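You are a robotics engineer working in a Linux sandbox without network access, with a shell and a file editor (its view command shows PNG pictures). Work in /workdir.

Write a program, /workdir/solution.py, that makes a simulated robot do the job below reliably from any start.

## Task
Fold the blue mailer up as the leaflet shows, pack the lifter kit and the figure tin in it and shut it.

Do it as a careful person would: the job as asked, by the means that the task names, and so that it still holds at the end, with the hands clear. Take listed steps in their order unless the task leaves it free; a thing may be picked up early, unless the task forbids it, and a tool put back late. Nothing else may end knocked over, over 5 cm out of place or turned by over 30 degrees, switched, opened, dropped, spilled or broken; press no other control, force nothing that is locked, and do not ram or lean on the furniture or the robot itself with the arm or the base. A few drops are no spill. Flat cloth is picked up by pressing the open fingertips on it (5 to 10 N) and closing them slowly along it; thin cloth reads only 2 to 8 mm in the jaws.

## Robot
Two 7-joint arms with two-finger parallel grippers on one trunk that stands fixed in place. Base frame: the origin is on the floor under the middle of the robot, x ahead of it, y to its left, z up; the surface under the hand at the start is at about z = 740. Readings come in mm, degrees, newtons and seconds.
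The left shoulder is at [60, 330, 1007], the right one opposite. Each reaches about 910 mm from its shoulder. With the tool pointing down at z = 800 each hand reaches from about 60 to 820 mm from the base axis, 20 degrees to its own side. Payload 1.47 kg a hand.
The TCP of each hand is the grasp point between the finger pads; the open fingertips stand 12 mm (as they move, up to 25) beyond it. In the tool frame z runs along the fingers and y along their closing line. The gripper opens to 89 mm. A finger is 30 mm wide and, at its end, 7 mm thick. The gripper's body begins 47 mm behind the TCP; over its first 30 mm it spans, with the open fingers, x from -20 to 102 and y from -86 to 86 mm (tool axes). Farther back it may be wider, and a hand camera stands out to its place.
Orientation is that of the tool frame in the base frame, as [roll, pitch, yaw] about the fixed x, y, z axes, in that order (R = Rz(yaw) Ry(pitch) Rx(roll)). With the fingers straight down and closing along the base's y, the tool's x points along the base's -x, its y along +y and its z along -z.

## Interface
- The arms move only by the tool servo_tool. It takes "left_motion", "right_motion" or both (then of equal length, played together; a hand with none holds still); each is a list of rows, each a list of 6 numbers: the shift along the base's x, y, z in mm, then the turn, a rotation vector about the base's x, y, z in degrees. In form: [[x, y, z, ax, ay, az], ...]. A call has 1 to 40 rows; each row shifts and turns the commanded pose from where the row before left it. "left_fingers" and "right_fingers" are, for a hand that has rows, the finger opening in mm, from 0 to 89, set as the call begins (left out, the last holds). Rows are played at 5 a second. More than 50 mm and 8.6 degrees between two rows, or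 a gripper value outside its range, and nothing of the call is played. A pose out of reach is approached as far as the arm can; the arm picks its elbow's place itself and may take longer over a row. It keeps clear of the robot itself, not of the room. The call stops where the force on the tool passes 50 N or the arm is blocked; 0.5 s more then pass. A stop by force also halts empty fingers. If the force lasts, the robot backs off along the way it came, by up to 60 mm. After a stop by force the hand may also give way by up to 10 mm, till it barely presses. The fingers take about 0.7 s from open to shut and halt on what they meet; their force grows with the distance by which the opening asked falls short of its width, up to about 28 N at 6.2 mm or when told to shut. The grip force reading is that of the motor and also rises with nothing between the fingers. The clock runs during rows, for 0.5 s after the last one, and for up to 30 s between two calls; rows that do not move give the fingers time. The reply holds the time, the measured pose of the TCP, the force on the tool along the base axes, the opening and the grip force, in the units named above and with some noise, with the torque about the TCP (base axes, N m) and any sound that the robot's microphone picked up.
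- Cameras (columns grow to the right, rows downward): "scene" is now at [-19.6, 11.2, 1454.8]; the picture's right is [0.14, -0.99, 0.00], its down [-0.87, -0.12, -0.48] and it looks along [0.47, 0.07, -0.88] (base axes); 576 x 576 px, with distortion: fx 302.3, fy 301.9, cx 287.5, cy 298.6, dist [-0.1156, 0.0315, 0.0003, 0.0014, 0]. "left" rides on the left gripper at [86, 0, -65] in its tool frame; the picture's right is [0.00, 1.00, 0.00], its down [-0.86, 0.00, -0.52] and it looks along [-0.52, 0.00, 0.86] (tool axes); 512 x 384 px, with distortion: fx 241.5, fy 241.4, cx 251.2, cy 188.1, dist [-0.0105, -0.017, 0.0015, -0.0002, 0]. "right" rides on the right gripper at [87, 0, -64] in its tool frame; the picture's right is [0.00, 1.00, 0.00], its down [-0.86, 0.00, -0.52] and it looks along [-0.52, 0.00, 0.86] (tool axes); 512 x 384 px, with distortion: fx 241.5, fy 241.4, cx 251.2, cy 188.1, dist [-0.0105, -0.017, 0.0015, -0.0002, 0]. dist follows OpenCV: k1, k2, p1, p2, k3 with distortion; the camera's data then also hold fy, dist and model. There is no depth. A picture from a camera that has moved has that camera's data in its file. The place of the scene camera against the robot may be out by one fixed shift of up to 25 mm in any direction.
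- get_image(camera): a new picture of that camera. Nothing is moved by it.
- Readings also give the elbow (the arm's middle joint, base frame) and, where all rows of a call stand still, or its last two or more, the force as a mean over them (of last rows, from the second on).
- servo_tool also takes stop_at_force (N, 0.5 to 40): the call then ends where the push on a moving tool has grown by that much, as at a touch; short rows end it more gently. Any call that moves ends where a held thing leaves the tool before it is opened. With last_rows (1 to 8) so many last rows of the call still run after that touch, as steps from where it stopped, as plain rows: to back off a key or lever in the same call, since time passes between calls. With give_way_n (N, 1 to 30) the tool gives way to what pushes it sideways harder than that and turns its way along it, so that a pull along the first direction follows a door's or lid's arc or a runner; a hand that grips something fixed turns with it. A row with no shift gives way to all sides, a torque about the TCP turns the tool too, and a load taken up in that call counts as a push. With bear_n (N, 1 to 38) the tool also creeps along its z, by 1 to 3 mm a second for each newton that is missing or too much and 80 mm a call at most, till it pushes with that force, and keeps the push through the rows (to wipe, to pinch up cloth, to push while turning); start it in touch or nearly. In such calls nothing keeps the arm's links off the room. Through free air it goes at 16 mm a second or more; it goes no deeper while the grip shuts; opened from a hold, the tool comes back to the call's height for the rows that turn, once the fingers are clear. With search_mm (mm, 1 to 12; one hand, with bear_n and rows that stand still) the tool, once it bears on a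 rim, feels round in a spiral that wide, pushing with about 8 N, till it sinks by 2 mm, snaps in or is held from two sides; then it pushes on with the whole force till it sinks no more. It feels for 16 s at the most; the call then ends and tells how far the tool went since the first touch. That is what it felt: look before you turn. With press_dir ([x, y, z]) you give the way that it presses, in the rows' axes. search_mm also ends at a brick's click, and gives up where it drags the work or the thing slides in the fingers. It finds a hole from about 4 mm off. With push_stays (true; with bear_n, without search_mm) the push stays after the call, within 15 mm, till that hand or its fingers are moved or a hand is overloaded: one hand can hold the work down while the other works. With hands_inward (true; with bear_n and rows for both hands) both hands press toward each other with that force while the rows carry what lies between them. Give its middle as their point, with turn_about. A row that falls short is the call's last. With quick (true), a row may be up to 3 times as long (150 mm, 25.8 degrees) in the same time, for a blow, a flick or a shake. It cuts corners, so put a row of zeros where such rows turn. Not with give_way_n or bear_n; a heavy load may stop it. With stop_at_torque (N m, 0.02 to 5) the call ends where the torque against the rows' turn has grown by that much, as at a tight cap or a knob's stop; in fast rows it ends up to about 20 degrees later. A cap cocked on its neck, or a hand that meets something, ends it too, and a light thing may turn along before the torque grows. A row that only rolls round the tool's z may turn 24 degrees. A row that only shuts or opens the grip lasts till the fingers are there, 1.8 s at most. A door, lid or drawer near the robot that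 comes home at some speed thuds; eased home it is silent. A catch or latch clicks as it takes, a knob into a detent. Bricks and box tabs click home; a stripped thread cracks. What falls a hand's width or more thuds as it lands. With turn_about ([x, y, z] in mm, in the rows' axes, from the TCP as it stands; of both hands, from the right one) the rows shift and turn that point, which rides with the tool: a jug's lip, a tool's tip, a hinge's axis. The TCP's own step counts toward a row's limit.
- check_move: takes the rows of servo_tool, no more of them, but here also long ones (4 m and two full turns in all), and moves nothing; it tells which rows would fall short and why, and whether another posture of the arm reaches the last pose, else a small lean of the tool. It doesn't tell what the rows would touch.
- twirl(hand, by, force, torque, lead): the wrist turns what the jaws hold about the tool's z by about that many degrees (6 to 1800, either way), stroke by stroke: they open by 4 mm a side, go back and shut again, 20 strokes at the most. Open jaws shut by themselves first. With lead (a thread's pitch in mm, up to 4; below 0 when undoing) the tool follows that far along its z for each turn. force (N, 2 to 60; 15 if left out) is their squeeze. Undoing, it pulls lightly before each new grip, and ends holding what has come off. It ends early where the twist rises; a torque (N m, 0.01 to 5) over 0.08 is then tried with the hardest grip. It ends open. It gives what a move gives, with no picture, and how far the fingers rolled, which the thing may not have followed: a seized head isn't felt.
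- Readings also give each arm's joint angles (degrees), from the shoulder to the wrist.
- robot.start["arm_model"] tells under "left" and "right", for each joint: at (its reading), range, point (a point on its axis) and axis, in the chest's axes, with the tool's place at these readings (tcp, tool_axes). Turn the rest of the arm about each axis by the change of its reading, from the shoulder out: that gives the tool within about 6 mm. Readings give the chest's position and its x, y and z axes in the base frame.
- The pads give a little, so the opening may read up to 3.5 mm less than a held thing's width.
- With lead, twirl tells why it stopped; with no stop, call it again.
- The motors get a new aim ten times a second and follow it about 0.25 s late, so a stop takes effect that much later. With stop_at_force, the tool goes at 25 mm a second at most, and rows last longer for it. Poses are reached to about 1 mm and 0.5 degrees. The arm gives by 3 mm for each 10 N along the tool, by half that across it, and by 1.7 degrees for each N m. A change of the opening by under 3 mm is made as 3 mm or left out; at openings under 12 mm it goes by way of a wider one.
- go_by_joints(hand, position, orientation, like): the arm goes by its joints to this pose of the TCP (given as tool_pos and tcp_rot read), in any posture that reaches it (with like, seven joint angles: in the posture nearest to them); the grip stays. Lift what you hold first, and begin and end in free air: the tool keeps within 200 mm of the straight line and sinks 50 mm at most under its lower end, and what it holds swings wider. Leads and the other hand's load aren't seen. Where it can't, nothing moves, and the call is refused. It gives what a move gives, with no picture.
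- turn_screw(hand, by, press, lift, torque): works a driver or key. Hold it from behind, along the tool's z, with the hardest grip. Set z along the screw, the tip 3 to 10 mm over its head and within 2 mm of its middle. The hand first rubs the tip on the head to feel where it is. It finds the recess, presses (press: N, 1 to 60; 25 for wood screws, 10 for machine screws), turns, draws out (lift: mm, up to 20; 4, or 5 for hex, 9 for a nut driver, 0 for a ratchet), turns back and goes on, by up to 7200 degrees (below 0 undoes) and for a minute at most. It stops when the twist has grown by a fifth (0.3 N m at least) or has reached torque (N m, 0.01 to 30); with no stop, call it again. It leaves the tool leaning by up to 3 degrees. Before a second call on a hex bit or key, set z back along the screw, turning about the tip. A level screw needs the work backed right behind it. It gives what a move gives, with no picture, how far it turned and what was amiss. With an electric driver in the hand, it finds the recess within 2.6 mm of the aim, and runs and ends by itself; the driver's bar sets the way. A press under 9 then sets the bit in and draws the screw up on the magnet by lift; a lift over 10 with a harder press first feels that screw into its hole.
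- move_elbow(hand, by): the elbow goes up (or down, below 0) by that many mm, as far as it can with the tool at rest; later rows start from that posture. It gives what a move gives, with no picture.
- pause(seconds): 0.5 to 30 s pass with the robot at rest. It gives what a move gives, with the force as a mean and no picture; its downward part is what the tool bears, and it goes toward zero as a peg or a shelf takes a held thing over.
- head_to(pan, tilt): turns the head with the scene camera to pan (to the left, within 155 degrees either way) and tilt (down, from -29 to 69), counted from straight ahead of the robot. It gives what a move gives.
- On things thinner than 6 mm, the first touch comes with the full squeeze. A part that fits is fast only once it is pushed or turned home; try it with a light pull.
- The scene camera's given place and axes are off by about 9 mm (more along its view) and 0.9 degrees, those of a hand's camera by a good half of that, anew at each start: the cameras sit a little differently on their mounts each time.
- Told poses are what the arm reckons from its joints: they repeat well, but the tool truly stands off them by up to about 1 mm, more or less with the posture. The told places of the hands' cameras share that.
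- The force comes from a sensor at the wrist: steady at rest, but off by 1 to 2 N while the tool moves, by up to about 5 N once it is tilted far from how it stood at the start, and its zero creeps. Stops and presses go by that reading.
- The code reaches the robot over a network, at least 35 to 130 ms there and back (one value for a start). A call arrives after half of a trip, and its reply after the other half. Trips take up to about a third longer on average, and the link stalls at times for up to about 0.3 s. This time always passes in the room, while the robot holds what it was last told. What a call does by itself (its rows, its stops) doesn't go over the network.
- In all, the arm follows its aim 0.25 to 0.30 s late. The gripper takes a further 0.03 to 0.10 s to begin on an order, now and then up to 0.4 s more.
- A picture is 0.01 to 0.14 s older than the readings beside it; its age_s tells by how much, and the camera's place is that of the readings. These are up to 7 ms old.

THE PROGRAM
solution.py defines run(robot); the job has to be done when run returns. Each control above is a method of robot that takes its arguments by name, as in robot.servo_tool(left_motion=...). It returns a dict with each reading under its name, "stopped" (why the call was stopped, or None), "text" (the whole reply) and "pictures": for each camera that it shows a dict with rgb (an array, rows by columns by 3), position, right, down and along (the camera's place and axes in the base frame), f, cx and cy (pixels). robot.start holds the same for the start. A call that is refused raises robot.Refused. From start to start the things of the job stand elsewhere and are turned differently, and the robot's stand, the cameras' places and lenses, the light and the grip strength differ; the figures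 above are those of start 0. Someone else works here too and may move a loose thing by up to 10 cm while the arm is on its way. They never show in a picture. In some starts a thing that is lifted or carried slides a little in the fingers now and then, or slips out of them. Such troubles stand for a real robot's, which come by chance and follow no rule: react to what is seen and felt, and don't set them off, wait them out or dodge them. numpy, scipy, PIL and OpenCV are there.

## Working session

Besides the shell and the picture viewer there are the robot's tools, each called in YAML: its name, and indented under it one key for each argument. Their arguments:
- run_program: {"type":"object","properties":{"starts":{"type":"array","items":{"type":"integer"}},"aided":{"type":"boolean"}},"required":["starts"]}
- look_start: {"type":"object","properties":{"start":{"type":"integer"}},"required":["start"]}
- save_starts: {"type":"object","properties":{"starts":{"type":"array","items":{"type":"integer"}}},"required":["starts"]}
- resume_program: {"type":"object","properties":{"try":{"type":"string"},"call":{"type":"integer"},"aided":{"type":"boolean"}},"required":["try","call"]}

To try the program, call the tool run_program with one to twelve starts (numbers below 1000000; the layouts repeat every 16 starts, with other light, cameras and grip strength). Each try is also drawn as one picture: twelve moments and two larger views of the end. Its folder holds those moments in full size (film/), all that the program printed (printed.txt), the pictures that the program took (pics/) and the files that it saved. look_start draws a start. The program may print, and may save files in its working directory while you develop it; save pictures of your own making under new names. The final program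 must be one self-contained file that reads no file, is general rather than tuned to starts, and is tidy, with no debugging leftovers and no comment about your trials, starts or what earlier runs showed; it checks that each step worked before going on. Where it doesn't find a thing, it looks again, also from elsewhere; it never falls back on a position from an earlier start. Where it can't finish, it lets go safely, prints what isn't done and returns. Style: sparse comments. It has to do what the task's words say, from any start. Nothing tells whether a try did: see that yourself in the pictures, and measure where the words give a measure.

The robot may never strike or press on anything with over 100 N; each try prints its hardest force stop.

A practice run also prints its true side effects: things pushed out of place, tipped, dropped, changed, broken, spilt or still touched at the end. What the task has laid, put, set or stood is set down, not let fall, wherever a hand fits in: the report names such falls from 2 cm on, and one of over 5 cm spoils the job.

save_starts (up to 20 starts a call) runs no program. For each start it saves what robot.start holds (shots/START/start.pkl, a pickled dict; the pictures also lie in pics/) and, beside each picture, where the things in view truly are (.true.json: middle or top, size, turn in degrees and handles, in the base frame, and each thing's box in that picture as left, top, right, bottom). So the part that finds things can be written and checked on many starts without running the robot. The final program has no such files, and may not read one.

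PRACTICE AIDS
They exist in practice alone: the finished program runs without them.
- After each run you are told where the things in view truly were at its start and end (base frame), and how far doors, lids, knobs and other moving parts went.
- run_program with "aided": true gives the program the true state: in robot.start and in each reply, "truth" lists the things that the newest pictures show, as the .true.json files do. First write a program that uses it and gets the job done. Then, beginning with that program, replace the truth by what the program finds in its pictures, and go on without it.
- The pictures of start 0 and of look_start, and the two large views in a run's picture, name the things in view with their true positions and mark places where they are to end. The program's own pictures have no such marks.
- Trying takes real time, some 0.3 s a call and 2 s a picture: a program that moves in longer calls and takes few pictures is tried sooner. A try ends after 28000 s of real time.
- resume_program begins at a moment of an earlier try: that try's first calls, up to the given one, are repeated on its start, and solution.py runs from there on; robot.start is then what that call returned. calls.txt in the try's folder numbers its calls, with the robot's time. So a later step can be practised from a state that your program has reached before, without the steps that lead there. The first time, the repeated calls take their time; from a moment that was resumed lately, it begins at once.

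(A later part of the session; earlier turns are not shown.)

```bash
cd /workdir; cat runs/050_start11/printed.txt | sed -E 's/ j\[[^]]*\]//g' | cut -c1-200 | head -260
```

```text
1 survey:306<work:609  l[399.3 390.  319.8] e[-0.7  0.  -0.2] F[-0.1 -0.1  0. ] w88.8 r[ 399.4 -390.3  320.1] e[-0.6 -0.3  0.1] F[-0.1 -0.4 -0.1] w88.8 
2 survey:308<work:609 time_s: 7.2
left_tool_pos: [399.4, 390.0, 1059.7]
left_tcp_rot: [-173.3, -13.4, -117.4]
left_ft_force: [-0.1, 0.0, 0.0]
left_moment: [0.01, -0.02, 0.01]
left_gripper_width: 88.8
left_grip_force: 0.1
l [-127.6, 44.8, 129.1, 123.8, -18.5, 85.6, -105.2]
3 survey:308<work:609 time_s: 11.3
left_tool_pos: [399.4, 390.0, 1059.9]
left_tcp_rot: [-173.4, -13.5, -117.4]
left_ft_force: [-0.1, -0.1, 0.2]
left_moment: [0.03, -0.02, 0.01]
left_gripper_width: 88.8
left_grip_force: 0.1 [-127.7, 45.6, 129.5, 124.2, -19.1, 85.4, -104.9]
5 survey:317<work:609  l[395.6 243.2 193.6] e[ 0.   0.5 -0.3] F[0.1 0.1 0. ] w88.8 
7 survey:317<work:609  l[472.  234.5 205.6] e[-0.5 -0.9  0.6] F[-0.1  0.   0.1] w88.8 
9 survey:317<work:609  l[461.8 270.5 200.9] e[-0.2  0.1 -0.6] F[-0.6 -0.2  0.1] w88.8 
11 survey:319<work:609  l[400.1 389.8 320.4] e[ 0.1 -0.2  0.4] F[ 0.1 -0.2  0. ] w88.8 
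12 survey:317<work:609  r[359.4 162.3 193.5] e[ 1.1 -0.7 -0.4] F[ 0.2 -0.5  0.1] w88.8 
14 survey:317<work:609  r[425.3 158.6 205.9] e[-1.2 -0.1  0.9] F[-0.5  0.  -0.2] w88.8 
16 survey:317<work:609  r[445.2 176.1 202.1] e[-0.3  0.7  0.6] F[-0.1 -0.4  0.2] w88.8 
18 survey:319<work:609  r[ 400.6 -388.9  319.8] e[ 0.6  1.1 -0.2] F[-0.1  0.1  0. ] w88.8 
19 rest:278<survey:322  l[-20.  199.6 259.9] e[ 0.  -0.4 -0.1] F[-0.2 -0.4  0.1] w88.8 r[ -20.5 -201.1  261.1] e[-0.5 -1.1  1.1] F[-0.5 -0.6  0.1] w88.8 
20 rest:279<survey:322  l[-20.  199.6 260. ] e[ 0.  -0.4  0. ] F[-0.2 -0.4  0.2] w88.8 r[ -20.4 -199.3  258.6] e[-0.4  0.7 -1.4] F[-0.5 -0.3  0.2] w88.8 
23 LOOK survey [442. 231.   3.] err [0. 0. 0.] |  | true  
24 fold_front_wall:347<work:610  l[84.4 31.2 99.7] e[-0.6  1.2 -0.3] F[-0.2 -0.2  0.1] w0.0 r[-129.6  -30.4  100.4] e[ 0.4 -0.4  0.4] F[-0.2 -0.2  0.1] w0.0 
27 LOOK fold_front_wall [442. 231.   3.] err [0. 0. 0.] |  | true  
28 pin:288<fold_front_wall:351  l[98.7 -5.4 27.2] e[ 0.3 -0.5  0.2] F[ 0.3 -0.2  0.6] w0.0 
29 pin:289<fold_front_wall:351  l[98.4 -5.4 27. ] e[-0.3  0.  15.8] F[-0.2 -0.2  1.1] w0.0 touch
30 pin:291<fold_front_wall:351  l[98.2 -5.1 26.1] e[-0.2  0.2 -0.9] F[-2.   0.5  5.4] w0.0 
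31 fold_front_wall:353<work:610  r[-98.3 -29.8  33.5] e[0.4 0.2 0.2] F[-0.1  0.   0.1] w0.0 
32 fold_front_wall:354<work:610  r[-99.5 -30.2  27.2] e[-1.2 -0.4  5.7] F[ 0.3 -0.3  0.8] w0.0 touch
33 fold_front_wall:356<work:610  r[-99.2 -30.   35.4] e[0.3 0.2 0.2] F[-0.2  0.  -0.1] w0.0 
34 pry_front_edge:330<fold_front_wall:357  r[-124.4  -29.4   28.5] e[0.  0.6 0.3] F[-0.1 -0.4  0.2] w0.0 
35 pry_front_edge:331<fold_front_wall:357  r[-124.   -29.5   24.4] e[ 0.4 -0.1  2.4] F[ 0.1 -0.1  0.1] w0.0 touch
36 pry_front_edge:334<fold_front_wall:357  r[-117.9  -30.    24.5] e[-1.9 -0.4  0.1] F[-3.4 -0.4  0.6] w0.0 
37 pry_front_edge:338<fold_front_wall:357  r[-116.3  -28.9   24.5] e[-2.3  0.7  0.1] F[-4.7 -1.1  1.4] w0.0 
38 pry_front_edge:340<fold_front_wall:357  r[-82.  -27.8 120.8] e[-5.1  1.7  1.1] F[-9.6 -2.8  4.8] w0.0 
39 pry_front_edge:342<fold_front_wall:357  r[-101.9  -30.1  119.7] e[-0.1 -0.6 -0. ] F[-0.  -0.3  0.1] w0.0 
40 fold_front_wall:358<work:610  l[102.7  -4.9  24.6] e[ 4.5  0.3 -1.5] F[-0.7  0.7 17.5] w0.0 
43 LOOK fold_front_wall [446.7 232.    2. ] err [-0.3 -0.   0. ] |  | true bwal=6 tilt=6
44 fold_front_wall:374<work:610  r[-87.5 -29.5  37.1] e[-3.2  0.5 -0.5] F[-5.4 -1.6  0.7] w60.7 
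45 fold_front_wall:375<work:610  r[ 52.6 -30.4 166.8] e[-0.7 -0.4 -0.6] F[-1.8 -0.5  0.6] w60.4 
46 fold_front_wall:376<work:610  r[ 22.6 -29.2 161.4] e[-0.7  0.8 -0. ] F[-1.1  2.1  0.8] w3.3 
48 fold_front_wall:380<work:610  r[-21.4 -29.5 136.1] e[-0.   0.5  2.4] F[-0.5  0.5  2.9] w3.3 
49 rest:278<fold_front_wall:381  l[-24.7 200.2 249.9] e[ -4.7   0.2 -10.1] F[ 0.3 -0.3 -0.5] w0.0 
50 rest:279<fold_front_wall:381  l[-19.4 200.5 260.2] e[0.6 0.5 0.2] F[-0.1 -0.4  0.1] w88.8 
51 fold_front_wall:383<work:610  r[-51.6 -29.5  61. ] e[-0.1  0.5  0.1] F[0.5 0.1 1.7] w2.6 
54 LOOK fold_front_wall [448. 232.   2.] err [0. 0. 0.] | bwal=35 | true bwal=35 
55 slide_to:405<fold_front_wall:387  r[-135.5  -19.5   61.2] e[-0.3  0.1  0.3] F[0.9 0.3 2.9] w2.6 
58 LOOK slide_to [369. 230.  -8.] err [0. 0. 0.] | bwal=31 | true bwal=31 
59 fold_front_wall:388<work:610  r[ -2.8 -30.1  37.5] e[-1.2 -0.1  7.6] F[0.9 2.7 8.2] w3.6 
61 fold_front_wall:391<work:610  r[-55.1 -31.7  63. ] e[-0.5 -1.7  2.2] F[ 0.4 -0.5 -0.1] w2.6 
62 let_go:300<fold_front_wall:392  r[-55.7 -31.5  62.8] e[-1.1 -1.5  2. ] F[-0.1 -0.3 -0.5] w39.9 
63 rest:278<let_go:302  r[ -21.  -201.7  262.2] e[-1.  -1.7  2.2] F[-0.6 -0.6 -0.2] w39.9 
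64 rest:279<let_go:302  r[ -20.4 -199.8  260. ] e[-0.4  0.2  0. ] F[-0.3 -0.5  0. ] w88.8 
65 rest:282<let_go:302  r[ -19.7 -200.   349.8] e[ 0.3  0.  -0.2] F[-0.4 -0.9  0.2] w88.8 
66 rest:283<let_go:302 time_s: 122.0
left_tool_pos: [420.3, 431.5, 1000.2]
left_tcp_rot: [179.5, -54.9, -87.8]
left_ft_force: [-0.1, -0.3, 0.1]
left_moment: [0.04, -0.02, 0.01]
left_gripper_width: 88.8
left_grip_force: 0.2
 [-96.3, 40.8, 147.6, 150.3, 21.0, 18.2, -50.6]
67 rest:284<let_go:302  r[ -20.  -199.3  259.7] e[ 0.   0.7 -0.3] F[-0.5 -0.6  0. ] w88.8 
70 LOOK fold_front_wall [370. 228.  -8.] err [0. 0. 0.] | fwal=89 bwal=31 | true lfear=-5 rfear=-5 
71 fold_back_wall:419<work:611  l[266.2 -20.4 243.9] e[ 0.  -0.4 -0.5] F[ 0.1 -0.2  0.2] w0.0 r[  -9.9 -170.7  110.5] e[ 0.1 -0.7  0.5] F[-0.7 -0.6  0. ] w0.0 
72 pin:288<fold_back_wall:422  r[  -0.1 -153.3   26.7] e[-0.1  0.4 -1. ] F[-0.8 -0.5 -0.2] w0.0 
73 pin:289<fold_back_wall:422  r[  -0.2 -153.4   24.6] e[-0.2 -0.1 13.9] F[-0.6 -0.8  1.1] w0.0 touch
74 pin:291<fold_back_wall:422  r[  -0.3 -153.1   23.7] e[-0.   0.3 -0.9] F[-2.1 -4.8 12.6] w0.0 
75 fold_back_wall:425<work:611  l[  0.2 -20.1  89.6] e[-25.7  -0.1  38.8] F[ 0.4 -0.1  2.1] w0.0 
76 fold_back_wall:425<work:611  l[ 29.4 -20.   56.5] e[ 3.4 -0.   5.7] F[ 3.3  0.5 12.3] w0.0 
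78 fold_back_wall:429<work:611  l[119.7 -19.8 219.8] e[0.  0.2 1.1] F[-0.4 -0.6  0.1] w0.0 
79 rest:278<fold_back_wall:430  l[-19.7 200.1 260.3] e[0.3 0.1 0.3] F[-0.2 -0.1  0.2] w0.0 r[ -20.1 -200.4  250.5] e[-0.1 -0.4 -9.5] F[-0.4 -0.8 -0.3] w0.0 
80 rest:279<fold_back_wall:430  l[-19.9 199.8 260.4] e[ 0.1 -0.2  0.4] F[-0.1 -0.4  0.4] w88.8 r[ -20.1 -200.6  260.4] e[-0.1 -0.6  0.4] F[-0.4 -1.   0. ] w88.8 
83 LOOK fold_back_wall [369. 228.  -8.] err [0. 0. 0.] | fwal=89 bwal=31 | true lbear=-5 lfear=-5 rbear=-5 rfear=-5 
84 pinch:294<fold_ears:448  l[-51.5  78.6  98.1] e[-0.  -0.3 -0.8] F[-0.2 -0.2  0.3] w54.8 
85 pinch:295<fold_ears:448  l[-51.4  40.3  60.3] e[0.1 0.3 0.3] F[-0.  -0.5  0.5] w54.8 
86 pinch:296<fold_ears:448  l[-51.6  40.3  59.9] e[-0.1  0.3 -0.1] F[-0.3 -0.5  0.4] w2.6 
89 LOOK fold_ears [369. 228.  -8.] err [0. 0. 0.] | bwal=80 | true bwal=80 lbear=-5 lfear=-5 rbear=-5 rfear=-5 
90 fold_flap:441<fold_ears:452  r[  83.  -179.3   31.5] e[ 1.  -1.1 -0.7] F[-0.2 -0.8  0.2] w0.0 
91 fold_flap:442<fold_ears:452  r[  82.6 -137.2   33.3] e[0.6 1.  1.1] F[-0.9 -0.7 -0.6] w0.0 
92 fold_flap:443<fold_ears:452  r[ 22.8 -67.5  31.6] e[ 0.3 -1.4 -0.6] F[-1.1 -7.2 -0.7] w0.0 
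94 fold_flap:445<fold_ears:452  r[  20.2 -171.8   67.5] e[-1.1  1.3  0.3] F[-0.8 -0.7 -0.3] w0.0 
95 fold_ears:453<work:612  r[ -23.5 -230.4  189.6] e[ 0.5 -0.4 -0.4] F[-0.3 -0.6  0. ] w0.0 
96 fold_flap:441<fold_ears:452  r[ -81.8 -178.1   32.8] e[0.2 0.1 0.6] F[-0.3 -0.8 -0.3] w0.0 
97 fold_flap:442<fold_ears:452  r[ -82.  -137.9   32. ] e[-0.   0.4 -0.2] F[-0.5 -0.9 -0.3] w0.0 
98 fold_flap:443<fold_ears:452  r[-16.5 -71.3  32.2] e[ 0.8 -0.3 -0. ] F[-0.3 -1.6 -0.3] w0.0 
100 fold_flap:445<fold_ears:452  r[ -22.  -172.8   67.9] e[-0.7  0.2  0.7] F[-0.7 -0.5  0. ] w0.0 
101 fold_ears:453<work:612  r[ -23.  -230.3  189.2] e[ 1.  -0.3 -0.8] F[-0.4 -1.  -0.2] w0.0 
102 rest:278<fold_ears:455  r[ -19.8 -199.5  260.7] e[0.2 0.5 0.7] F[-0.9 -1.   0.3] w0.0 
103 rest:279<fold_ears:455  r[ -19.8 -200.5  259.2] e[ 0.2 -0.5 -0.8] F[-0.2 -1.3  0.2] w88.8 
106 LOOK fold_ears [369. 228.  -8.] err [0. 0. 0.] | bwal=77 rbear=84 rfear=86 | true bwal=77 lbear=-5 lfear=-5 rbear=84 rfear=86 
107 let_go:300<fold_ears:457  l[-51.8  40.3  59.9] e[-0.3  0.3 -0.1] F[-0.  -0.4  0.4] w50.2 
108 rest:278<let_go:302  l[-20.4 199.6 260.4] e[-0.4 -0.4  0.4] F[ 0.3 -0.8  0.4] w50.2 
109 rest:279<let_go:302  l[-20.  200.1 260.2] e[-0.   0.1  0.2] F[ 0.1 -0.4  0.4] w88.8 
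112 LOOK fold_ears [369. 228.  -8.] err [0. 0. 0.] | fwal=90 bwal=77 | true lbear=-5 lfear=-5 rbear=84 
113 pinch:294<fold_ears:448  r[-51.4 -78.1  99.7] e[0.1 0.8 0.8] F[-0.3 -0.9  0. ] w54.8 
114 pinch:295<fold_ears:448  r[-52.4 -40.3  59.1] e[-0.9 -0.3 -0.9] F[-0.7 -0.8 -0.1] w54.8 
115 pinch:296<fold_ears:448  r[-52.6 -40.6  59.3] e[-1.1 -0.6 -0.7] F[-0.8 -0.8 -0.1] w2.6 
118 LOOK fold_ears [369. 227.  -8.] err [0. 0. 0.] | bwal=76 | true bwal=76 lbear=-5 lfear=-5 rbear=84 
119 fold_flap:441<fold_ears:452  l[ 82.  177.1  31.2] e[ 0.  -1.1 -1. ] F[-0.  -0.4  0.3] w0.0 
120 fold_flap:442<fold_ears:452  l[ 81.2 138.6  32.5] e[-0.8  0.3  0.3] F[-0.  -1.1  0.9] w0.0 
121 fold_flap:443<fold_ears:452  l[22.9 70.1 32.4] e[0.4 3.9 0.2] F[-0.9  4.8  0.4] w0.0 
123 fold_flap:445<fold_ears:452  l[ 20.4 173.5  67.5] e[-0.8  0.4  0.3] F[-0.3 -0.5  0.4] w0.0 
124 fold_ears:453<work:613  l[-23.9 229.5 190.2] e[ 0.1 -0.5  0.2] F[-0.  -0.5  0.5] w0.0 
125 fold_flap:441<fold_ears:452  l[-81.1 178.3  32.1] e[ 0.9  0.1 -0.1] F[-0.2 -0.4  0.2] w0.0 
126 fold_flap:442<fold_ears:452  l[-81.8 138.8  32. ] e[ 0.2  0.5 -0.2] F[ 0.1 -0.5  0.4] w0.0 
127 fold_flap:443<fold_ears:452  l[-17.2  71.4  32.9] e[0.2 0.4 0.7] F[ 0.5 -0.2  0.7] w0.0 
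129 fold_flap:445<fold_ears:452  l[-22.  172.8  67.3] e[-0.7 -0.3  0.1] F[-0.1 -0.3  0.5] w0.0 
130 fold_ears:453<work:613  l[-23.4 230.8 190.5] e[0.6 0.8 0.5] F[-0.3 -0.3  0.4] w0.0 
131 rest:278<fold_ears:455  l[-20.  199.4 258.9] e[-0.  -0.6 -1.1] F[-0.3 -0.3  0.5] w0.0 
132 rest:279<fold_ears:455  l[-20.4 200.6 260.4] e[-0.4  0.6  0.4] F[-0.2 -0.3  0.4] w88.8 
135 LOOK fold_ears [369. 227.  -8.] err [0. 0. 0.] | bwal=77 lbear=84 lfear=87 | true bwal=77 lbear=84 lfear=87 rbear=84 
136 let_go:300<fold_ears:457  r[-52.3 -39.5  59.4] e[-0.7 -0.5 -0.6] F[-1.  -0.9 -0.2] w50.2 
137 rest:278<let_go:302  r[ -20.7 -200.   259.5] e[-0.7 -0.  -0.5] F[-0.7 -0.8  0.2] w50.2 
138 rest:279<let_go:302  r[ -20.1 -200.5  260.2] e[-0.1 -0.5  0.2] F[-1.  -0.8  0.2] w88.8 
141 LOOK fold_ears [369. 227.  -8.] err [0. 0. 0.] | fwal=89 bwal=77 | true lbear=84 rbear=84 
142 pinch:294<hold_tuck:462  r[110.7 -62.5 257.1] e[ 0.2 -0.   0.2] F[-0.4 -0.9  0.2] w70.0 
143 pinch:295<hold_tuck:462  r[100.1 -35.4 209.8] e[ 0.4 -0.4 -0.7] F[-0.4 -1.   0.3] w70.0 
144 pinch:296<hold_tuck:462  r[ 99.6 -35.4 209.8] e[-0.2 -0.4 -0.7] F[-0.5 -0.9  0.1] w2.6 
145 hold_tuck:463<work:614  r[ 51.4 -35.3 215.6] e[-0.1 -0.3 -0.4] F[-0.4 -0.6 -0.2] w2.6 
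148 LOOK hold_tuck [365. 227.  -8.] err [0. 0. 0.] |  | true fwal=84 lbear=84 rbear=84 
149 roll_side:486<work:615  l[-24.1 266.9  86.2] e[-0.1 -0.3 -1. ] F[-0.3 -0.7  0. ] w0.0 
150 roll_side:487<work:615  l[-23.9 266.2  36.3] e[ 0.1 -1.1  7.1] F[-0.2 -0.6  0.3] w0.0 r[ 55.3 -51.6 230. ] e[-0.1  0.4  0.1] F[-0.5 -0.9 -0.6] w2.6  !!left hand out of reach, approached as far as 
151 roll_side:488<work:615  l[-23.3 218.6  25.4] e[0.7 1.4 0.2] F[-0.1  2.5  0.6] w0.0 
152 roll_side:489<work:615  r[ 58.9 -36.6 223.1] e[ 3.4 -2.1  9.1] F[ -0.2 -10.1  13.5] w3.3 
153 roll_side:490<work:615  l[-24.1 140.  127.2] e[-0.1  0.5  0.6] F[-0.6  1.   2.5] w0.0 
154 roll_side:491<work:615  l[-23.7 139.2 112. ] e[0.3 0.4 0.3] F[0.  0.4 2.7] w50.5 
155 roll_side:492<work:615  l[-23.6  71.6  91. ] e[0.4 0.4 0.6] F[ 0.6 -0.3  1.9] w50.5 
156 roll_side:494<work:615  l[-23.6  85.   34.1] e[0.4 0.  1.4] F[ 0.2 -3.   4.6] w50.8 
157 roll_side:496<work:615  l[-23.6  83.1  34. ] e[0.4 0.1 1.3] F[-0.1 -4.6  6.1] w28.7 
158 roll_side:496<work:615  l[-23.6  84.   34.5] e[0.4 1.  1.8] F[-0.  -1.3  6.1] w18.5 
159 roll_side:496<work:615  l[-23.1  86.1  34.2] e[0.9 1.1 1.5] F[ 0.3 -1.4  5.5] w9.2 
160 roll_side:498<work:615  l[-23.   86.3  34.3] e[1.  1.3 1.6] F[-0.2 -0.3  0.4] w39.6 
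161 roll_side:499<work:615  l[-23.8  85.7 104. ] e[0.2 0.7 0. ] F[-0.1 -0.2  0.5] w39.6 
162 roll_side:500<work:615  l[-23.7  85.7 103.8] e[ 0.1  0.  -0.2] F[-0.  -0.4  0.5] w0.0 
163 roll_side:501<work:615  l[-24.2  85.6  94.8] e[-0.2  0.6 -0.6] F[-0.  -0.4  0.3] w0.0 
164 roll_side:502<work:615  l[-24.4  84.5  89.9] e[-0.4 -0.5  5.5] F[-3.5 -2.4 15.9] w0.0  heard: click
165 rest:278<roll_side:503  l[-20.  201.1 258.8] e[ 0.   1.1 -1.2] F[-0.2 -0.5  0.2] w0.0 
166 rest:279<roll_side:503  l[-20.6 199.8 260.2] e[-0.6 -0.2  0.2] F[-0.2 -0.4  0.4] w88.8 
167 roll_side:504<work:615  r[ 55.7 -34.3 215.6] e[ 0.3  0.2 -0.4] F[-0.3 -0.6 -0.1] w2.6 
170 LOOK roll_side [368. 227.  -8.] err [0. 0. 0.] | lowal=90 liwal=89 | true liwal=89 lowal=90 rbear=84 
171 let_go:300<work:616  r[ 52.8 -34.7 215.6] e[ 0.4  0.2 -0.4] F[-0.5 -0.8  0. ] w69.6 
172 rest:278<let_go:302  r[ -19.8 -200.1  260. ] e[ 0.2 -0.1  0. ] F[-1.  -0.8 -0.2] w69.6 
173 rest:279<let_go:302  r[ -19.5 -200.5  259.9] e[ 0.5 -0.5 -0.1] F[-0.8 -0.7 -0.3] w88.8 
174 rest:282<let_go:302  r[ -20.2 -199.3  350.5] e[-0.2  0.7  0.5] F[-1.1 -1.1  0.1] w88.8 
175 rest:283<let_go:302 time_s: 324.5
left_tool_pos: [372.9, 427.5, 1000.6]
left_tcp_rot: [-179.5, -54.6, -98.4]
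left_ft_force: [-0.2, -0.6, 0.4]
left_moment: [0.1, -0.02, 0.03]
left_gripper_width: 88.8
left_grip_force: 0.0
 [-97.0, 41.2, 148.2, 150.7, 21.1, 18.3, -50.5]
176 rest:284<let_go:302  r[ -20.1 -200.2  259.6] e[-0.1 -0.2 -0.4] F[-1.  -1.  -0.2] w88.4 
179 LOOK work [368. 227.  -8.] err [0. 0. 0.] | bwal=89 | true rbear=84 
180 pinch:294<hold_tuck:462  l[ 57.8  61.8 263.8] e[ 0.8 -0.7  0.2] F[ 0.  -0.8  0.3] w70.0 
181 pinch:295<hold_tuck:462  l[ 55.4  34.9 215.7] e[-0.6 -0.1 -0.3] F[-0.1 -0.6 -0.3] w70.0 
182 pinch:296<hold_tuck:462  l[ 55.9  35.5 215.9] e[-0.1  0.5 -0.1] F[ 0.1 -0.5  0.4] w2.6 
183 hold_tuck:463<work:618  l[ 51.7  35.9 215.8] e[ 0.2  0.9 -0.2] F[ 0.2 -0.5  0.2] w2.6 
186 LOOK hold_tuck [367. 227.  -8.] err [0. 0. 0.] |  | true rbear=84 
187 roll_side:486<work:619  r[ -23.1 -266.7   87.3] e[0.9 0.5 0.1] F[-0.7 -0.8 -0.3] w0.0 
188 roll_side:487<work:619  l[ 52.6  60.2 220.8] e[0.1 0.3 0.2] F[-0.  -0.7  0. ] w2.6 r[ -23.8 -267.5   29. ] e[ 0.2 -0.3 -0.2] F[-0.4 -1.  -0.3] w0.0 
189 roll_side:488<work:619  r[ -24.3 -217.7   25.3] e[-0.3 -0.5  0.1] F[-0.7 -0.9 -0.1] w0.0 
190 roll_side:489<work:619  l[ 52.4  35.6 215.9] e[-0.   0.5  1.9] F[ 0.4 -0.6  4.4] w2.6 
191 roll_side:490<work:619  r[ -24.1 -140.5  127.1] e[-0.1 -1.   0.5] F[-0.8 -1.4 -0.8] w0.0 
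192 roll_side:491<work:619  r[ -24.6 -139.6  111.4] e[-0.6 -0.9 -0.3] F[-0.8 -1.6 -0.5] w50.5 
193 roll_side:492<work:619  r[-24.3 -71.7  91.1] e[-0.3 -0.5  0.7] F[ 0.2 -0.5  1.6] w50.5 
194 roll_side:494<work:619  r[-24.2 -85.9  33. ] e[-0.2 -0.9  0.3] F[0.3 0.5 0.9] w50.8 
195 roll_side:496<work:619  r[-23.7 -81.3  35.9] e[0.3 1.7 3.2] F[0.2 3.3 3.5] w28.4 
196 roll_side:496<work:619  r[-23.8 -82.9  35.5] e[0.2 0.1 2.8] F[-0.2 -1.   5.8] w17.2 
197 roll_side:496<work:619  r[-23.8 -85.7  35.3] e[ 0.2 -0.7  2.6] F[-0.3 -1.4  4.6] w9.2 
198 roll_side:498<work:619  r[-23.8 -85.8  35.4] e[ 0.2 -0.8  2.7] F[-0.5 -0.2 -0.3] w40.3 
199 roll_side:499<work:619  r[-24.1 -86.2 103.4] e[-0.1 -1.2 -0.6] F[-0.3 -0.6 -0.4] w40.3 
200 roll_side:500<work:619  r[-24.3 -86.2 104.3] e[-0.2 -0.   0.9] F[-0.5 -0.7 -0.4] w0.0 
201 roll_side:501<work:619  r[-24.8 -84.5  95.9] e[-0.8  0.5  0.5] F[-0.3 -0.6  0. ] w0.0 
202 roll_side:502<work:619  r[-24.5 -83.8  90.1] e[-0.5  1.2  5.7] F[-1.5 -4.  10.3] w0.0  heard: click
203 rest:278<roll_side:503  r[ -19.5 -200.9  259.5] e[ 0.5 -0.9 -0.5] F[-0.6 -0.6 -0.2] w0.0 
204 rest:279<roll_side:503  r[ -20.2 -199.1  260.7] e[-0.2  0.9  0.7] F[-0.8 -1.1 -0.4] w88.8 
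205 rest:282<roll_side:503  r[ -20.8 -200.4  350.5] e[-0.8 -0.4  0.5] F[-1.  -0.9 -0.1] w88.8 
206 rest:283<roll_side:503 time_s: 381.9
left_tool_pos: [424.2, 254.5, 955.8]
left_tcp_rot: [180.0, -30.2, -97.8]
left_ft_force: [-0.3, -0.8, 4.3]
left_moment: [0.11, 0.0, -0.01]
left_gripper_width: 2.6
left_grip_force: 25.1
le [-98.3, 41.3, 149.6, 151.0, 20.8, 18.6, -50.0]
207 rest:284<roll_side:503  r[ -19.1 -199.4  261.7] e[0.9 0.6 1.7] F[-0.8 -1.  -0.2] w88.8 
208 roll_side:504<work:619  l[ 52.3  35.3 216.4] e[-0.2  0.2  0.4] F[ 0.2 -0.5 -0.1] w2.6 
211 LOOK roll_side [367. 227.  -8.] err [0. 0. 0.] | rowal=0 riwal=0 | true  
212 fold_flap:441<fold_wing:512  r[  81.8 -176.7  137.7] e[-0.2 -0.5 -1.5] F[-0.9 -0.9 -0.1] w0.0 
213 fold_flap:442<fold_wing:512  r[  81.1 -136.6  139. ] e[-0.9 -0.4 -0.2] F[-0.4 -1.  -0.3] w0.0 
214 fold_flap:443<fold_wing:512  r[ 19.  -60.5 138.8] e[-1.1 -0.3 -0.4] F[-1.7 -1.5 -0.1] w0.0 
216 fold_flap:445<fold_wing:512  r[  16.9 -166.5  173.9] e[-0.4 -1.  -0.3] F[-0.8 -0.7  0.2] w0.0 
217 rest:278<fold_wing:513  r[ -19.  -199.3  260.4] e[1.  0.7 0.4] F[-0.7 -1.1  0. ] w0.0 
218 rest:279<fold_wing:513  r[ -20.3 -199.6  259.3] e[-0.3  0.4 -0.7] F[-0.6 -1.4 -0.1] w88.8 
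221 LOOK fold_wing [368. 228.  -8.] err [0. 0. 0.] | rlwin=88 | true rlwin=88 
222 let_go:300<work:621  l[ 51.9  34.7 216.5] e[0.2 0.6 0.5] F[-0.2 -0.2  0.3] w69.6 
223 rest:278<let_go:302  l[-20.4 199.4 260.6] e[-0.4 -0.6  0.6] F[ 0.2 -0.9  0.2] w69.6 
224 rest:279<let_go:302  l[-19.6 200.8 259.6] e[ 0.4  0.8 -0.4] F[-0.1 -0.4  0.2] w88.4 
227 LOOK work [368. 228.  -8.] err [0. 0. 0.] |  | true  
228 pinch:294<hold_tuck:462  r[ 56.2 -62.8 264.4] e[ 0.1 -0.3  0.8] F[-0.2 -0.7  0. ] w69.6 
229 pinch:295<hold_tuck:462  r[ 54.9 -34.3 215.9] e[-0.3  0.7 -0.1] F[-0.4 -0.9 -0.1] w69.6 
230 pinch:296<hold_tuck:462  r[ 54.9 -34.6 215.8] e[-0.3  0.4 -0.2] F[-0.8 -1.   0. ] w2.6 
231 hold_tuck:463<work:623  r[ 51.  -35.2 216. ] e[-0.5 -0.2  0. ] F[-0.2 -0.5 -0.5] w2.6 
234 LOOK hold_tuck [368. 227.  -8.] err [0. 0. 0.] |  | true  
235 fold_flap:441<fold_wing:512  l[ 82.4 175.8 139. ] e[ 0.4 -0.4 -0.2] F[ 0.1 -0.5  0.1] w0.0 
236 fold_flap:442<fold_wing:512  l[ 81.3 137.  139.2] e[-0.7  0.7 -0. ] F[-0.2 -0.8  0.7] w0.0 
237 fold_flap:443<fold_wing:512  l[ 19.4  60.  139.5] e[-0.6 -0.2  0.3] F[-0.9  0.7  0.6] w0.0 
239 fold_flap:445<fold_wing:512  l[ 17.3 166.  175. ] e[-0.   0.5  0.8] F[-0.2 -0.7  0.4] w0.0 
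240 rest:278<fold_wing:513  l[-20.6 199.  259.7] e[-0.6 -1.  -0.3] F[-0.2 -0.3  0.1] w0.0 
241 rest:279<fold_wing:513  l[-19.7 200.2 259.7] e[ 0.3  0.2 -0.3] F[-0.2 -0.4  0.3] w88.8 
244 LOOK fold_wing [368. 228.  -8.] err [0. 0. 0.] | llwin=90 | true llwin=90 
245 pinch:294<lay_lid_back:520  l[-51.7  39.6 113.1] e[-0.2  0.4 -0. ] F[-0.3 -0.3  0.4] w30.0 
246 pinch:295<lay_lid_back:520  l[-51.5  24.7  59.7] e[-0.  -0.3 -0.3] F[ 0.1 -0.2  0.1] w30.0 
247 pinch:296<lay_lid_back:520  l[-51.7  24.9  60.8] e[-0.2 -0.1  0.8] F[-0.2 -0.2  0.3] w2.6 
248 lay_lid_back:522<work:625  r[122.  -34.4  87.6] e[0.8 0.6 1.5] F[ 1.  -3.   1.4] w2.6 
250 lay_lid_back:524<work:625  r[102.  -34.1 179.8] e[-0.5  0.9  0.3] F[-0.7 -1.1 -0.6] w3.3 
251 let_go:300<lay_lid_back:525  r[102.1 -34.  180.1] e[-0.4  1.   0.6] F[-0.3 -0.8 -0.2] w50.2 
252 rest:278<let_go:302  r[ -20.8 -198.9  260.9] e[-0.8  1.1  0.9] F[-0.8 -0.8 -0.2] w50.2 
253 rest:279<let_go:302  r[ -19.2 -200.   259.7] e[ 0.8 -0.  -0.3] F[-0.5 -0.9  0. ] w88.8 
254 rest:282<let_go:302  r[ -20.3 -200.4  349.4] e[-0.3 -0.4 -0.6] F[-0.7 -0.8 -0.3] w88.8 
255 rest:283<let_go:302 time_s: 476.3
left_tool_pos: [320.6, 259.9, 800.7]
left_tcp_rot: [-179.8, -15.0, -98.0]
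left_ft_force: [-0.1, -0.6, 1.0]
left_moment: [0.14, 0.01, 0.0]
left_gripper_width: 2.6
left_grip_force: 24.9
le [-95.6, 41.7, 146.8, 151.0, 19.7, 17.8, -50.1]
256 rest:284<let_go:302  r[ -20.7 -200.2  259.6] e[-0.7 -0.2 -0.4] F[-0.5 -0.8 -0.3] w88.8 
257 let_go:300<lay_lid_back:526  l[-51.4  25.1  60.7] e[0.1 0.1 0.7] F[-0.  -0.4  0.4] w24.8 
258 rest:278<let_go:302  l[-19.4 200.1 260.1] e[0.6 0.1 0.1] F[-0.  -0.6  0.3] w24.8 
259 rest:279<let_go:302  l[-20.3 200.3 259.9] e[-0.3  0.3 -0.1] F[-0.  -0.6  0.3] w88.8 
262 LOOK lay_lid_back [368. 228.  -8.] err [0. 0. 0.] | lid=-48 tfla=72 | true lid=-48 tfla=72 
265 pack:537<work:626  r[ 122.3 -340.8  104.7] e[0.6 0.6 0.4] F[-0.2 -0.5 -0.2] w75.9 
268 pack:537<work:626  r[ 121.6 -341.5  104. ] e[-0.1 -0.1 -0.3] F[-0.2 -0.5 -0.2] w75.9 
271 pack:541<work:626  r[ 122.  -341.    41.4] e[0.3 0.3 0.1] F[-0.3 -0.6 -0.3] w75.9 
272 pack:542<work:626  r[ 122.  -341.    41.7] e[0.3 0.3 0.4] F[-0.5 -1.   0.6] w51.2 
273 pack:545<work:626  r[  0.2  -0.2 102.3] e[ 0.2 -0.2 -0.1] F[-0.3 -0.6 -0.5] w51.2 
276 LOOK pack [368. 228.  -8.] err [0. 0. 0.] |  | true lid=-48 tfla=72 
277 pack:548<work:626  r[-0.2 -0.5 46.9] e[-0.2 -0.5  0.5] F[-0.4 -0.8 -0.4] w51.2 
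278 pack:549<work:626  r[-0.3 -0.3 41.3] e[-0.3 -0.3  0.9] F[-0.2 -0.4 -0.7] w51.2 
279 pack:550<work:626  r[-0.3 -0.3 41.2] e[-0.3 -0.3  0.8] F[-0.2 -0.5 -0.1] w56.4 
280 pack:551<work:626  r[ -0.2  -0.1 102.7] e[-0.2 -0.1  0.3] F[-0.4 -0.8 -0.6] w56.4 
281 rest:278<pack:552  r[ -20.3 -200.5  260.2] e[-0.3 -0.5  0.2] F[-0.6 -0.7 -0.3] w56.4 
282 rest:279<pack:552  r[ -19.4 -199.2  260.4] e[0.6 0.8 0.4] F[-0.8 -1.1 -0.2] w88.8 
285 LOOK pack [368. 228.  -8.] err [0. 0. 0.] | lid=-48 tfla=72 | true lid=-48 tfla=72 
288 pack:537<work:627  r[ 193.1 -411.8  104.1] e[ 0.1 -1.7 -0.2] F[-0.4 -0.5 -0.1] w68.0 
291 pack:537<work:627  r[ 192.2 -410.   104.6] e[-0.7  0.1  0.3] F[-0.4 -0.5 -0.2] w68.0 
294 pack:541<work:627  r[ 193.3 -410.2   40.3] e[ 0.3 -0.1 -0.1] F[-0.4 -0.6  0. ] w68.0 
295 pack:542<work:627  r[ 193.2 -409.2   40.5] e[0.3 0.9 0.1] F[-0.6 -0.5  0.1] w43.9 
296 pack:545<work:627  r[  1.4   0.4 103.9] e[1.4 0.4 0.4] F[-0.1 -0.7 -0.9] w43.9 
299 LOOK pack [368. 228.  -8.] err [0. 0. 0.] |  | true lid=-48 tfla=72 
300 pack:548<work:627  r[ 0.2  1.  64.9] e[0.2 1.  0.4] F[-0.4 -0.8 -0.6] w43.9 
```

```bash
cd /workdir; cat dev/fake.py dev/kinjob.py dev/k2.py dev/vis.py dev/v2.py dev/v4.py
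```

```text
"""Kinematic stand-in for the robot."""
import sys, pickle, numpy as np, math
from scipy.spatial.transform import Rotation as Rot
np.set_printoptions(precision=0,suppress=True,linewidth=220)
S=pickle.load(open('/workdir/shots/0/start.pkl','rb')); M=S['arm_model']
LO,HI=np.array(M['left']['range']).T
class Chain:
    def __init__(s,h):
        m=M[h]; s.a=np.array(m['axis']); s.a/=np.linalg.norm(s.a,axis=1)[:,None]; s.p=np.array(m['point'])+[0,0,1007]; s.at=np.array(m['at'])
        s.K=np.array([np.cross(np.eye(3),a) for a in s.a]); s.K2=s.K@s.K; s.tcp=np.array(m['tcp'])+[0,0,1007]; s.R=np.array(m['tool_axes']).T
        s.d=np.diff(np.vstack([s.p,s.tcp]),axis=0)
    def fk(s,q):
        t=np.radians(q-s.at); Rs=np.eye(3)+np.sin(t)[:,None,None]*s.K+(1-np.cos(t))[:,None,None]*s.K2
        for i in range(1,7): Rs[i]=Rs[i-1]@Rs[i]
        P=np.vstack([s.p[0],s.p[0]+np.cumsum((Rs@s.d[:,:,None])[...,0],0)]); A=(Rs@s.a[:,:,None])[...,0]
        return P,A,Rs[6]@s.R
    def jac(s,q,p,R):
        P,A,b=s.fk(q); D=R@b.T; d=P[7]-P[:7]
        e=np.r_[p-P[7],150*(D[2,1]-D[1,2]),150*(D[0,2]-D[2,0]),150*(D[1,0]-D[0,1])]
        J=np.array([A[:,1]*d[:,2]-A[:,2]*d[:,1],A[:,2]*d[:,0]-A[:,0]*d[:,2],A[:,0]*d[:,1]-A[:,1]*d[:,0],*(300*A.T)])*(math.pi/180)
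        return e,J
    def ik(s,q,p,R,n=12,tol=0.5):
        q=np.array(q,float)
        for _ in range(n):
            e,J=s.jac(q,p,R); err=np.linalg.norm(e)
            if err<tol: break
            for _ in range(3):
                d=J.T@np.linalg.solve(J@J.T+0.02*np.eye(6),e); bad=((q<=LO+1e-6)&(d<0))|((q>=HI-1e-6)&(d>0))
                if not bad.any(): break
                J=J*~bad
            q=np.clip(q+d*min(1,15/max(1e-9,np.abs(d).max())),LO,HI)
        return q,err
    def null(s,q):
        P,A,R=s.fk(q); return np.linalg.svd(s.jac(q,P[7],R)[1])[2][-1],P,R
C={h:Chain(h) for h in('left','right')}
def swivel(h,P):
    Sh,E,W=P[0],P[3],P[5]; a=(W-Sh)/np.linalg.norm(W-Sh); up=np.array([0,0,1])-a*a[2]; up/=np.linalg.norm(up); e=E-Sh; out=np.cross(up,a)*(1 if h=='left' else -1)
    return math.degrees(math.atan2(e@out,e@up))
def cloud(P,R):
    t=np.linspace(0,1,6)[:,None]; fl=P[7]-150*R[:,2]
    return np.vstack([P[0]+t*[0,0,-260],P[0]+t*(P[3]-P[0]),P[3]+t*(P[5]-P[3]),P[6]+t*(fl-P[6])])
class Fake:
    class Refused(Exception): pass
    def __init__(s,q0=None):
        s.q={h:np.array(S[h+'_joint angles']) for h in C}; s.w={h:89 for h in C}; s.cmd={}
        for h in C: P,A,R=C[h].fk(s.q[h]); s.cmd[h]=(P[7],R)
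        s.log=[]; s.start=s.reply(); s.rows=0
    def reply(s,stopped=None,text=''):
        o=dict(stopped=stopped,text=text,heard='click')
        for h in C:
            P,A,R=C[h].fk(s.q[h])
            o.update({h+'_tool_pos':P[7],h+'_tcp_rot':Rot.from_matrix(R).as_euler('xyz',degrees=True),h+'_ft_force':np.zeros(3),h+'_gripper_width':s.w[h],h+'_joint angles':s.q[h].copy(),h+'_elbow':P[3]})
        return o
    def where(s):
        f=sys._getframe(2); w=[]
        while f:
            if f.f_locals.get('self').__class__.__name__=='Job': w.append(f'{f.f_code.co_name}:{f.f_lineno}')
            f=f.f_back
        return '<'.join(w[:2])
    def servo_tool(s,**kw):
        w=s.where(); hs=[h for h in C if h+'_motion' in kw]; n=len(kw[hs[0]+'_motion']); s.rows+=n
        for h in hs:
            if h+'_fingers' in kw: s.w[h]=kw[h+'_fingers']
        for k in range(n):
            errs={}
            for h in hs:
                r=np.array(kw[h+'_motion'][k]); assert np.linalg.norm(r[:3])<=50 and np.linalg.norm(r[3:])<=8.6
                m=2 if np.linalg.norm(r)>15 else 1; D=Rot.from_rotvec(np.radians(r[3:])/m).as_matrix(); q0=s.q[h]
                for _ in range(m):
                    s.cmd[h]=(s.cmd[h][0]+r[:3]/m,D@s.cmd[h][1]); s.q[h],errs[h]=C[h].ik(s.q[h],*s.cmd[h])
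                errs[h]=(errs[h],np.abs(s.q[h]-q0).max())
            F={h:C[h].fk(s.q[h]) for h in C}; a,b=(cloud(F[h][0],F[h][2]) for h in C)
            gap=np.sqrt(((a[:,None]-b[None])**2).sum(-1).min())
            for h in hs: s.log.append((w,h,errs[h][0],s.q[h].copy(),swivel(h,F[h][0]),gap,errs[h][1],F[h][0][3]))
        for h in hs:
            if errs[h][0]>3:
                P,A,R=F[h]; s.cmd[h]=(P[7],R); return s.reply(text='out of reach')
        return s.reply()
    def pause(s,seconds): return s.reply()
    def move_elbow(s,hand,by):
        c=C[hand]; q=s.q[hand]; z0=c.fk(q)[0][3][2]
        for _ in range(120):
            nv,P,R=c.null(q); need=z0+by-P[3][2]; g=c.fk(q+nv)[0][3][2]-P[3][2]
            if abs(need)<3: break
            x,err=c.ik(q+nv*np.clip(need/g,-3,3),*s.cmd[hand])
            if err>1: break
            q=x
        s.q[hand]=q; return s.reply()
    def go_by_joints(s,hand,position,orientation,like):
        c=C[hand]; p=np.array(position); R=Rot.from_euler('xyz',orientation,degrees=True).as_matrix(); q,err=c.ik(like,p,R,60)
        for _ in range(30):
            nv=c.null(q)[0]; q,err=c.ik(q+nv*np.clip(nv@(like-q),-5,5),p,R)
        s.q[hand]=q; s.cmd[hand]=(p,R); return s.reply()
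import sys; sys.path.insert(0,'/workdir/dev')
from fake import *
def make(over={}):
    G={}
    src=''.join(open(f'/workdir/src/{n}.py').read()+'\n' for n in('a_head',))+'\n'*(0)
    exec(src,G); exec(open('/workdir/src/c_arms.py').read(),G); exec(compile(open('/workdir/src/d_steps.py').read(),'d','exec'),G); G.update(over)
    G['GOODS']={"lifter kit": (100, 52, 19), "figure tin": (70, 44, 17)}
    class Eyes:
        def __init__(s,r):
            s.angles={k:0 for k in ['floor','front','back','lid','tuck']+[('ear',a,b) for a in(1,-1) for b in(1,-1)]}; s.n=0
        def frame(s): return np.array([*s.place[:2],740.]),G['turn'](G['Z'],s.place[2])
        def find_blank(s): pass
        def collect(s,c): pass
        def calibrate(s): pass
        def track(s,h):
            if 'back' in h and 75<s.angles['back']<85: s.angles['back']=77
        def clear_place(s,flat): return s.goal if flat else s.goal2
        def find_good(s,name): return s.goods[name]
    G['Eyes']=Eyes; G['tries']=lambda *a:[0]
    A=G['Arms']; A.holds_card=lambda s,side:True
    def touch(s,side,depth,force=2): s.nudge(side,0,0,-depth/2); return True
    A.touch=touch; g=A.grip
    A.grip=lambda s,side,w:g(s,side,w)+4
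    c=[0]
    def force(s,side):
        f=sys._getframe(1); return np.array([0 if 'slack' not in f.f_locals else -5,0,0])
    A.force=force
    return G
def simulate(G,start,goal,goods=((430,-150,20),(450,-250,100)),stages=None,goal2=None):
    r=Fake(); j=G['Job'](r); e=j.eyes; e.place=np.array(start,float); e.goal=np.array(goal,float); e.goal2=np.array(goal if goal2 is None else goal2,float)
    e.goods={n:(np.array([g[0],g[1],750.]),g[2]) for n,g in zip(G['GOODS'],goods)}
    (stages or (lambda j:j.work()))(j); return r
def troubles(r):
    out={}
    for w,h,err,q,sw,gap,jump,el in r.log:
        t=[]
        if err>3: t.append('SHORT')
        if q[3]<38: t.append('stretch')
        if sw<8 and 'survey' not in w: t.append('swivel')
        if gap<165: t.append('gap')
        if jump>32: t.append('jump')
        t+= [f'j{i+1}' for i in range(7) if min(q[i]-LO[i],HI[i]-q[i])<1]
        if t: out.setdefault(h[0]+' '+w,set()).update(t)
    return out
if __name__=='__main__':
    import time; G=make()
    for p in eval(sys.argv[1]):
        t=time.time(); r=simulate(G,p,p); print(p,r.rows,round(time.time()-t,1))
        for k,v in troubles(r).items(): print('   ',k,*sorted(v))
import sys; sys.path.insert(0,'/workdir/dev')
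from kinjob import *
from multiprocessing import Pool
G=make(eval(sys.argv[2]) if len(sys.argv)>2 else {})
def stA(j): j.survey(); j.fold_front_wall(); j.fold_back_wall()
def code(p):
    goods=((440,min(p[1]-330,-100),20),(470,min(p[1]-420,-180),100))
    if sys.argv[1]=='A':
        r=simulate(G,(390,130,0),p,stages=stA); L=r.log; L=L[[i for i,l in enumerate(L) if 'slide_to' in l[0]][0]:]
    else:
        r=simulate(G,(390,130,0),(380,160,-2),goods=goods,goal2=p); L=r.log; L=L[[i for i,l in enumerate(L) if 'slide_to' in l[0]][-1]:]
    s=''
    S=[l for l in L if l[2]>3]
    if S: s+='S'+S[0][1][0]+S[0][0].split(':')[0][-4:]+' '
    g=min(l[5] for l in L)
    if g<165: s+=f'g{g:.0f} '
    sw=min(l[4] for l in L)
    if sw<-35: s+=f'w{sw:.0f} '
    if max(l[6] for l in L)>32: s+='J '
    js=set()
    for l in L:
        for i in range(7):
            if min(l[3][i]-LO[i],HI[i]-l[3][i])<1: js.add(l[1][0]+str(i+1))
    return (s+''.join(sorted(js)))[:20]
if __name__=='__main__':
    ys=[290,250,210,170,130,90,50]
    with Pool(2) as P:
        for yaw in (-12,-6,0,6,12):
            print('yaw',yaw,'   y=',ys)
            for x in (450,420,390,360,330,300):
                print(x,'|'.join(f'{c:20s}' for c in P.map(code,[(x,y,yaw) for y in ys])))
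import sys,glob,pickle,json,time; sys.path.insert(0,'/workdir/dev')
from cam import load, Image
import os
for n in ('a_head','b_model','b_eyes'):
    if os.path.exists(f'/workdir/src/{n}.py'): exec(compile(open(f'/workdir/src/{n}.py').read(),n,'exec'))
np.set_printoptions(precision=1,suppress=True,linewidth=220)
def truth_name(h):
    if isinstance(h,str): return {'front':'front wall','back':'back wall','lid':'lid','tuck':'tuck flap','floor':'blue mailer'}[h]
    s=HAND[h[1]]
    if h[0]=='ear': return f"{s} {'back' if h[2]>0 else 'front'} ear"
    return s+' '+{'outer':'outer wall','top':'wall top','inner':'inner wall','wing':'lid wing'}[h[0]]
def short(h): return h if isinstance(h,str) else h[0][:3]+'LR'[h[1]<0]+('' if len(h)<3 else 'bf'[h[2]<0])
def run_data(r):
    R=pickle.load(open(f'/workdir/runs/{r}/rec.pkl','rb')); P=[p for p in sorted(glob.glob(f'/workdir/runs/{r}/pics/*.png')) if '/000_' not in p]
    for a,p in zip(R,P): a['png']=p
    return R
def true_state(card,recs,old=None):
    T={}
    for r in recs: T.update(r['truth'])
    s=np.zeros(3+len(card.names)) if old is None else old.copy()
    if 'blue mailer' in T: m=T['blue mailer']; s[:3]=*m['centre'][:2],m['yaw']+90
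    for i,h in enumerate(card.names):
        if h!='floor' and truth_name(h) in T: s[3+i]=T[truth_name(h)]['now']
    return s
def draw(view,card,state,reach=3,z=3,size=None):
    m=view.match(card,card.fold(state),reach); px=view.project(m.points)
    im=cv2.resize(np.uint8(255*(np.float32(view.picture['rgb'])/255)**0.7),None,fx=z,fy=z,interpolation=cv2.INTER_CUBIC)
    for p,mer,ag,o in zip(px,m.merit,m.against,m.offset):
        cv2.circle(im,tuple(np.int32(np.round(((p+0.5)*z-0.5)*8))),10,(255,0,255) if ag else (255,0,0) if mer==0 else (0,255,0) if abs(o)<0.8 else (255,255,0),-1,cv2.LINE_AA,3)
    if size:
        c=(view.project(vec(*state[:2],TABLE+40)+turn(Z,state[2])@vec(40,0,0))+0.5)*z
        im=cv2.getRectSubPix(im,size,tuple(np.clip(c,0,[im.shape[1],im.shape[0]])))
    return im
src=open('/workdir/dev/v1.py').read().split("if __name__")[0]; exec(src)
import re
def zs(k): return ''.join(w[0] for w in k.split()[:-1])+k.split()[-1][:3]
def replay(run,show=True,save=()):
    e,R,rp,txt=calib(run); print(txt)
    looks={int(l.split()[0]):l for l in open(f'/workdir/runs/{run}/printed.txt') if ' LOOK ' in l}
    code={zs(truth_name(h)):h for h in e.card.names if h!='floor'}; code.update(blumai='floor',bmai='floor')
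    prev={}; named=[]; pplace=None; ims=[]; errs=[]
    for i,r in enumerate(R):
        if r['n'] not in looks: continue
        line=looks[r['n']]; parts=line.split('|'); hinges=[code[k] for k in re.findall(r'(\w+)=',parts[1])]
        told={code[k]:float(x) for k,x in re.findall(r'(\w+)=(-?\d+)',parts[1])}
        for k,a in r['angles'].items():
            if k in e.angles and abs(a-prev.get(k,0))>0.6: e.angles[k]=a
        prev={**r['angles'],**told}
        if 'slide_to' in line: e.place=np.array(r['place'],float)
        rp.i=i-2; t=time.time(); e.track(hinges); dt=time.time()-t
        T=true_state(e.card,R[i-2:i+1],np.full(3+len(e.angles),np.nan)); d=e.state()-T; errs.append(d)
        if show: print(r['n'],line.split()[2][:12].ljust(12),d[:3],np.round(e.quality).astype(int),' '.join(f"{short(h)}{'*'*(h in hinges)}={e.angles[h]:.0f}/{T[3+k]:.0f}" for k,h in enumerate(e.angles) if h in hinges or abs(d[3+k])>3.5),f'{dt:.1f}s'*(dt>2))
        if r['n'] in save:
            rp.i=i-2; ims.append(np.hstack([draw(e.view(c),e.card,e.state(),z=2,size=(600,460)) for c in e.CAMERAS]))
    if ims: Image.fromarray(np.vstack(ims)).save('/tmp/a.png')
    return np.array(errs)
if __name__=='__main__':
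    replay(sys.argv[1],save=[int(x) for x in sys.argv[2:]])
src=open('/workdir/dev/v1.py').read().split("if __name__")[0]; exec(src)
ims=[]
for run in sys.argv[1:]:
    e,R,rp,txt=calib(run); e.map_table(); T={}
    for r in R[:7]: T.update(r['truth'])
    for n,f in e.goods.items(): print(run,n,f and (f[0]-T[n]['centre']+[0,0,T[n]['size'][2]/2],round((f[1]-T[n]['yaw']+90)%180-90,1)))
    a=e.clear_place(True); p0=e.place; e.place=a; b=e.clear_place(False); print(p0,a,b)
    im=e.survey[0].from_above(e.survey[0].rgb).astype(np.uint8); im[(e.room<0)]//=2; im[e.inland<0]//=3
    for pl,c in((a,(255,255,0)),(b,(255,0,0))):
        for o in e.card.outlines:
            P=(o@turn(Z,pl[2]).T)[:,:2]+pl[:2]; cv2.polylines(im,[np.int32(((P-CORNER[:2])/CELL)[:,::-1])],True,c)
    ims.append(cv2.resize(im[::-1,::-1],None,fx=1.8,fy=1.8))
    for i,r in enumerate(R):
        if r['where'].startswith(('pack','pick')) or r['cam']=='right' and R[i+1]['n']>250:
            for n in GOODS:
                if n in r['truth'] and r['cam']=='right' and r['truth'][n]['centre'][2]<800 and (r['where'].startswith('p') and r['n'] not in (235,257,263,286) or r['truth'][n]['centre'][2] in(752,770)):
                    rp.i=i; t=time.time(); f=e.spot(n,e.view(r['cam']),{752:3,770:22}.get(r['truth'][n]['centre'][2],10)); t_=r['truth'][n]
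                    print('   ',r['n'],r['cam'],n,t_['centre'][2],f and (f[0]-t_['centre']+[0,0,t_['size'][2]/2],round((f[1]-t_['yaw']+90)%180-90,1),round(e.miss,2)))
while len(ims)%3: ims.append(ims[0]*0)
Image.fromarray(np.vstack([np.hstack(ims[k:k+3]) for k in range(0,len(ims),3)])).save('/tmp/a.png')
```

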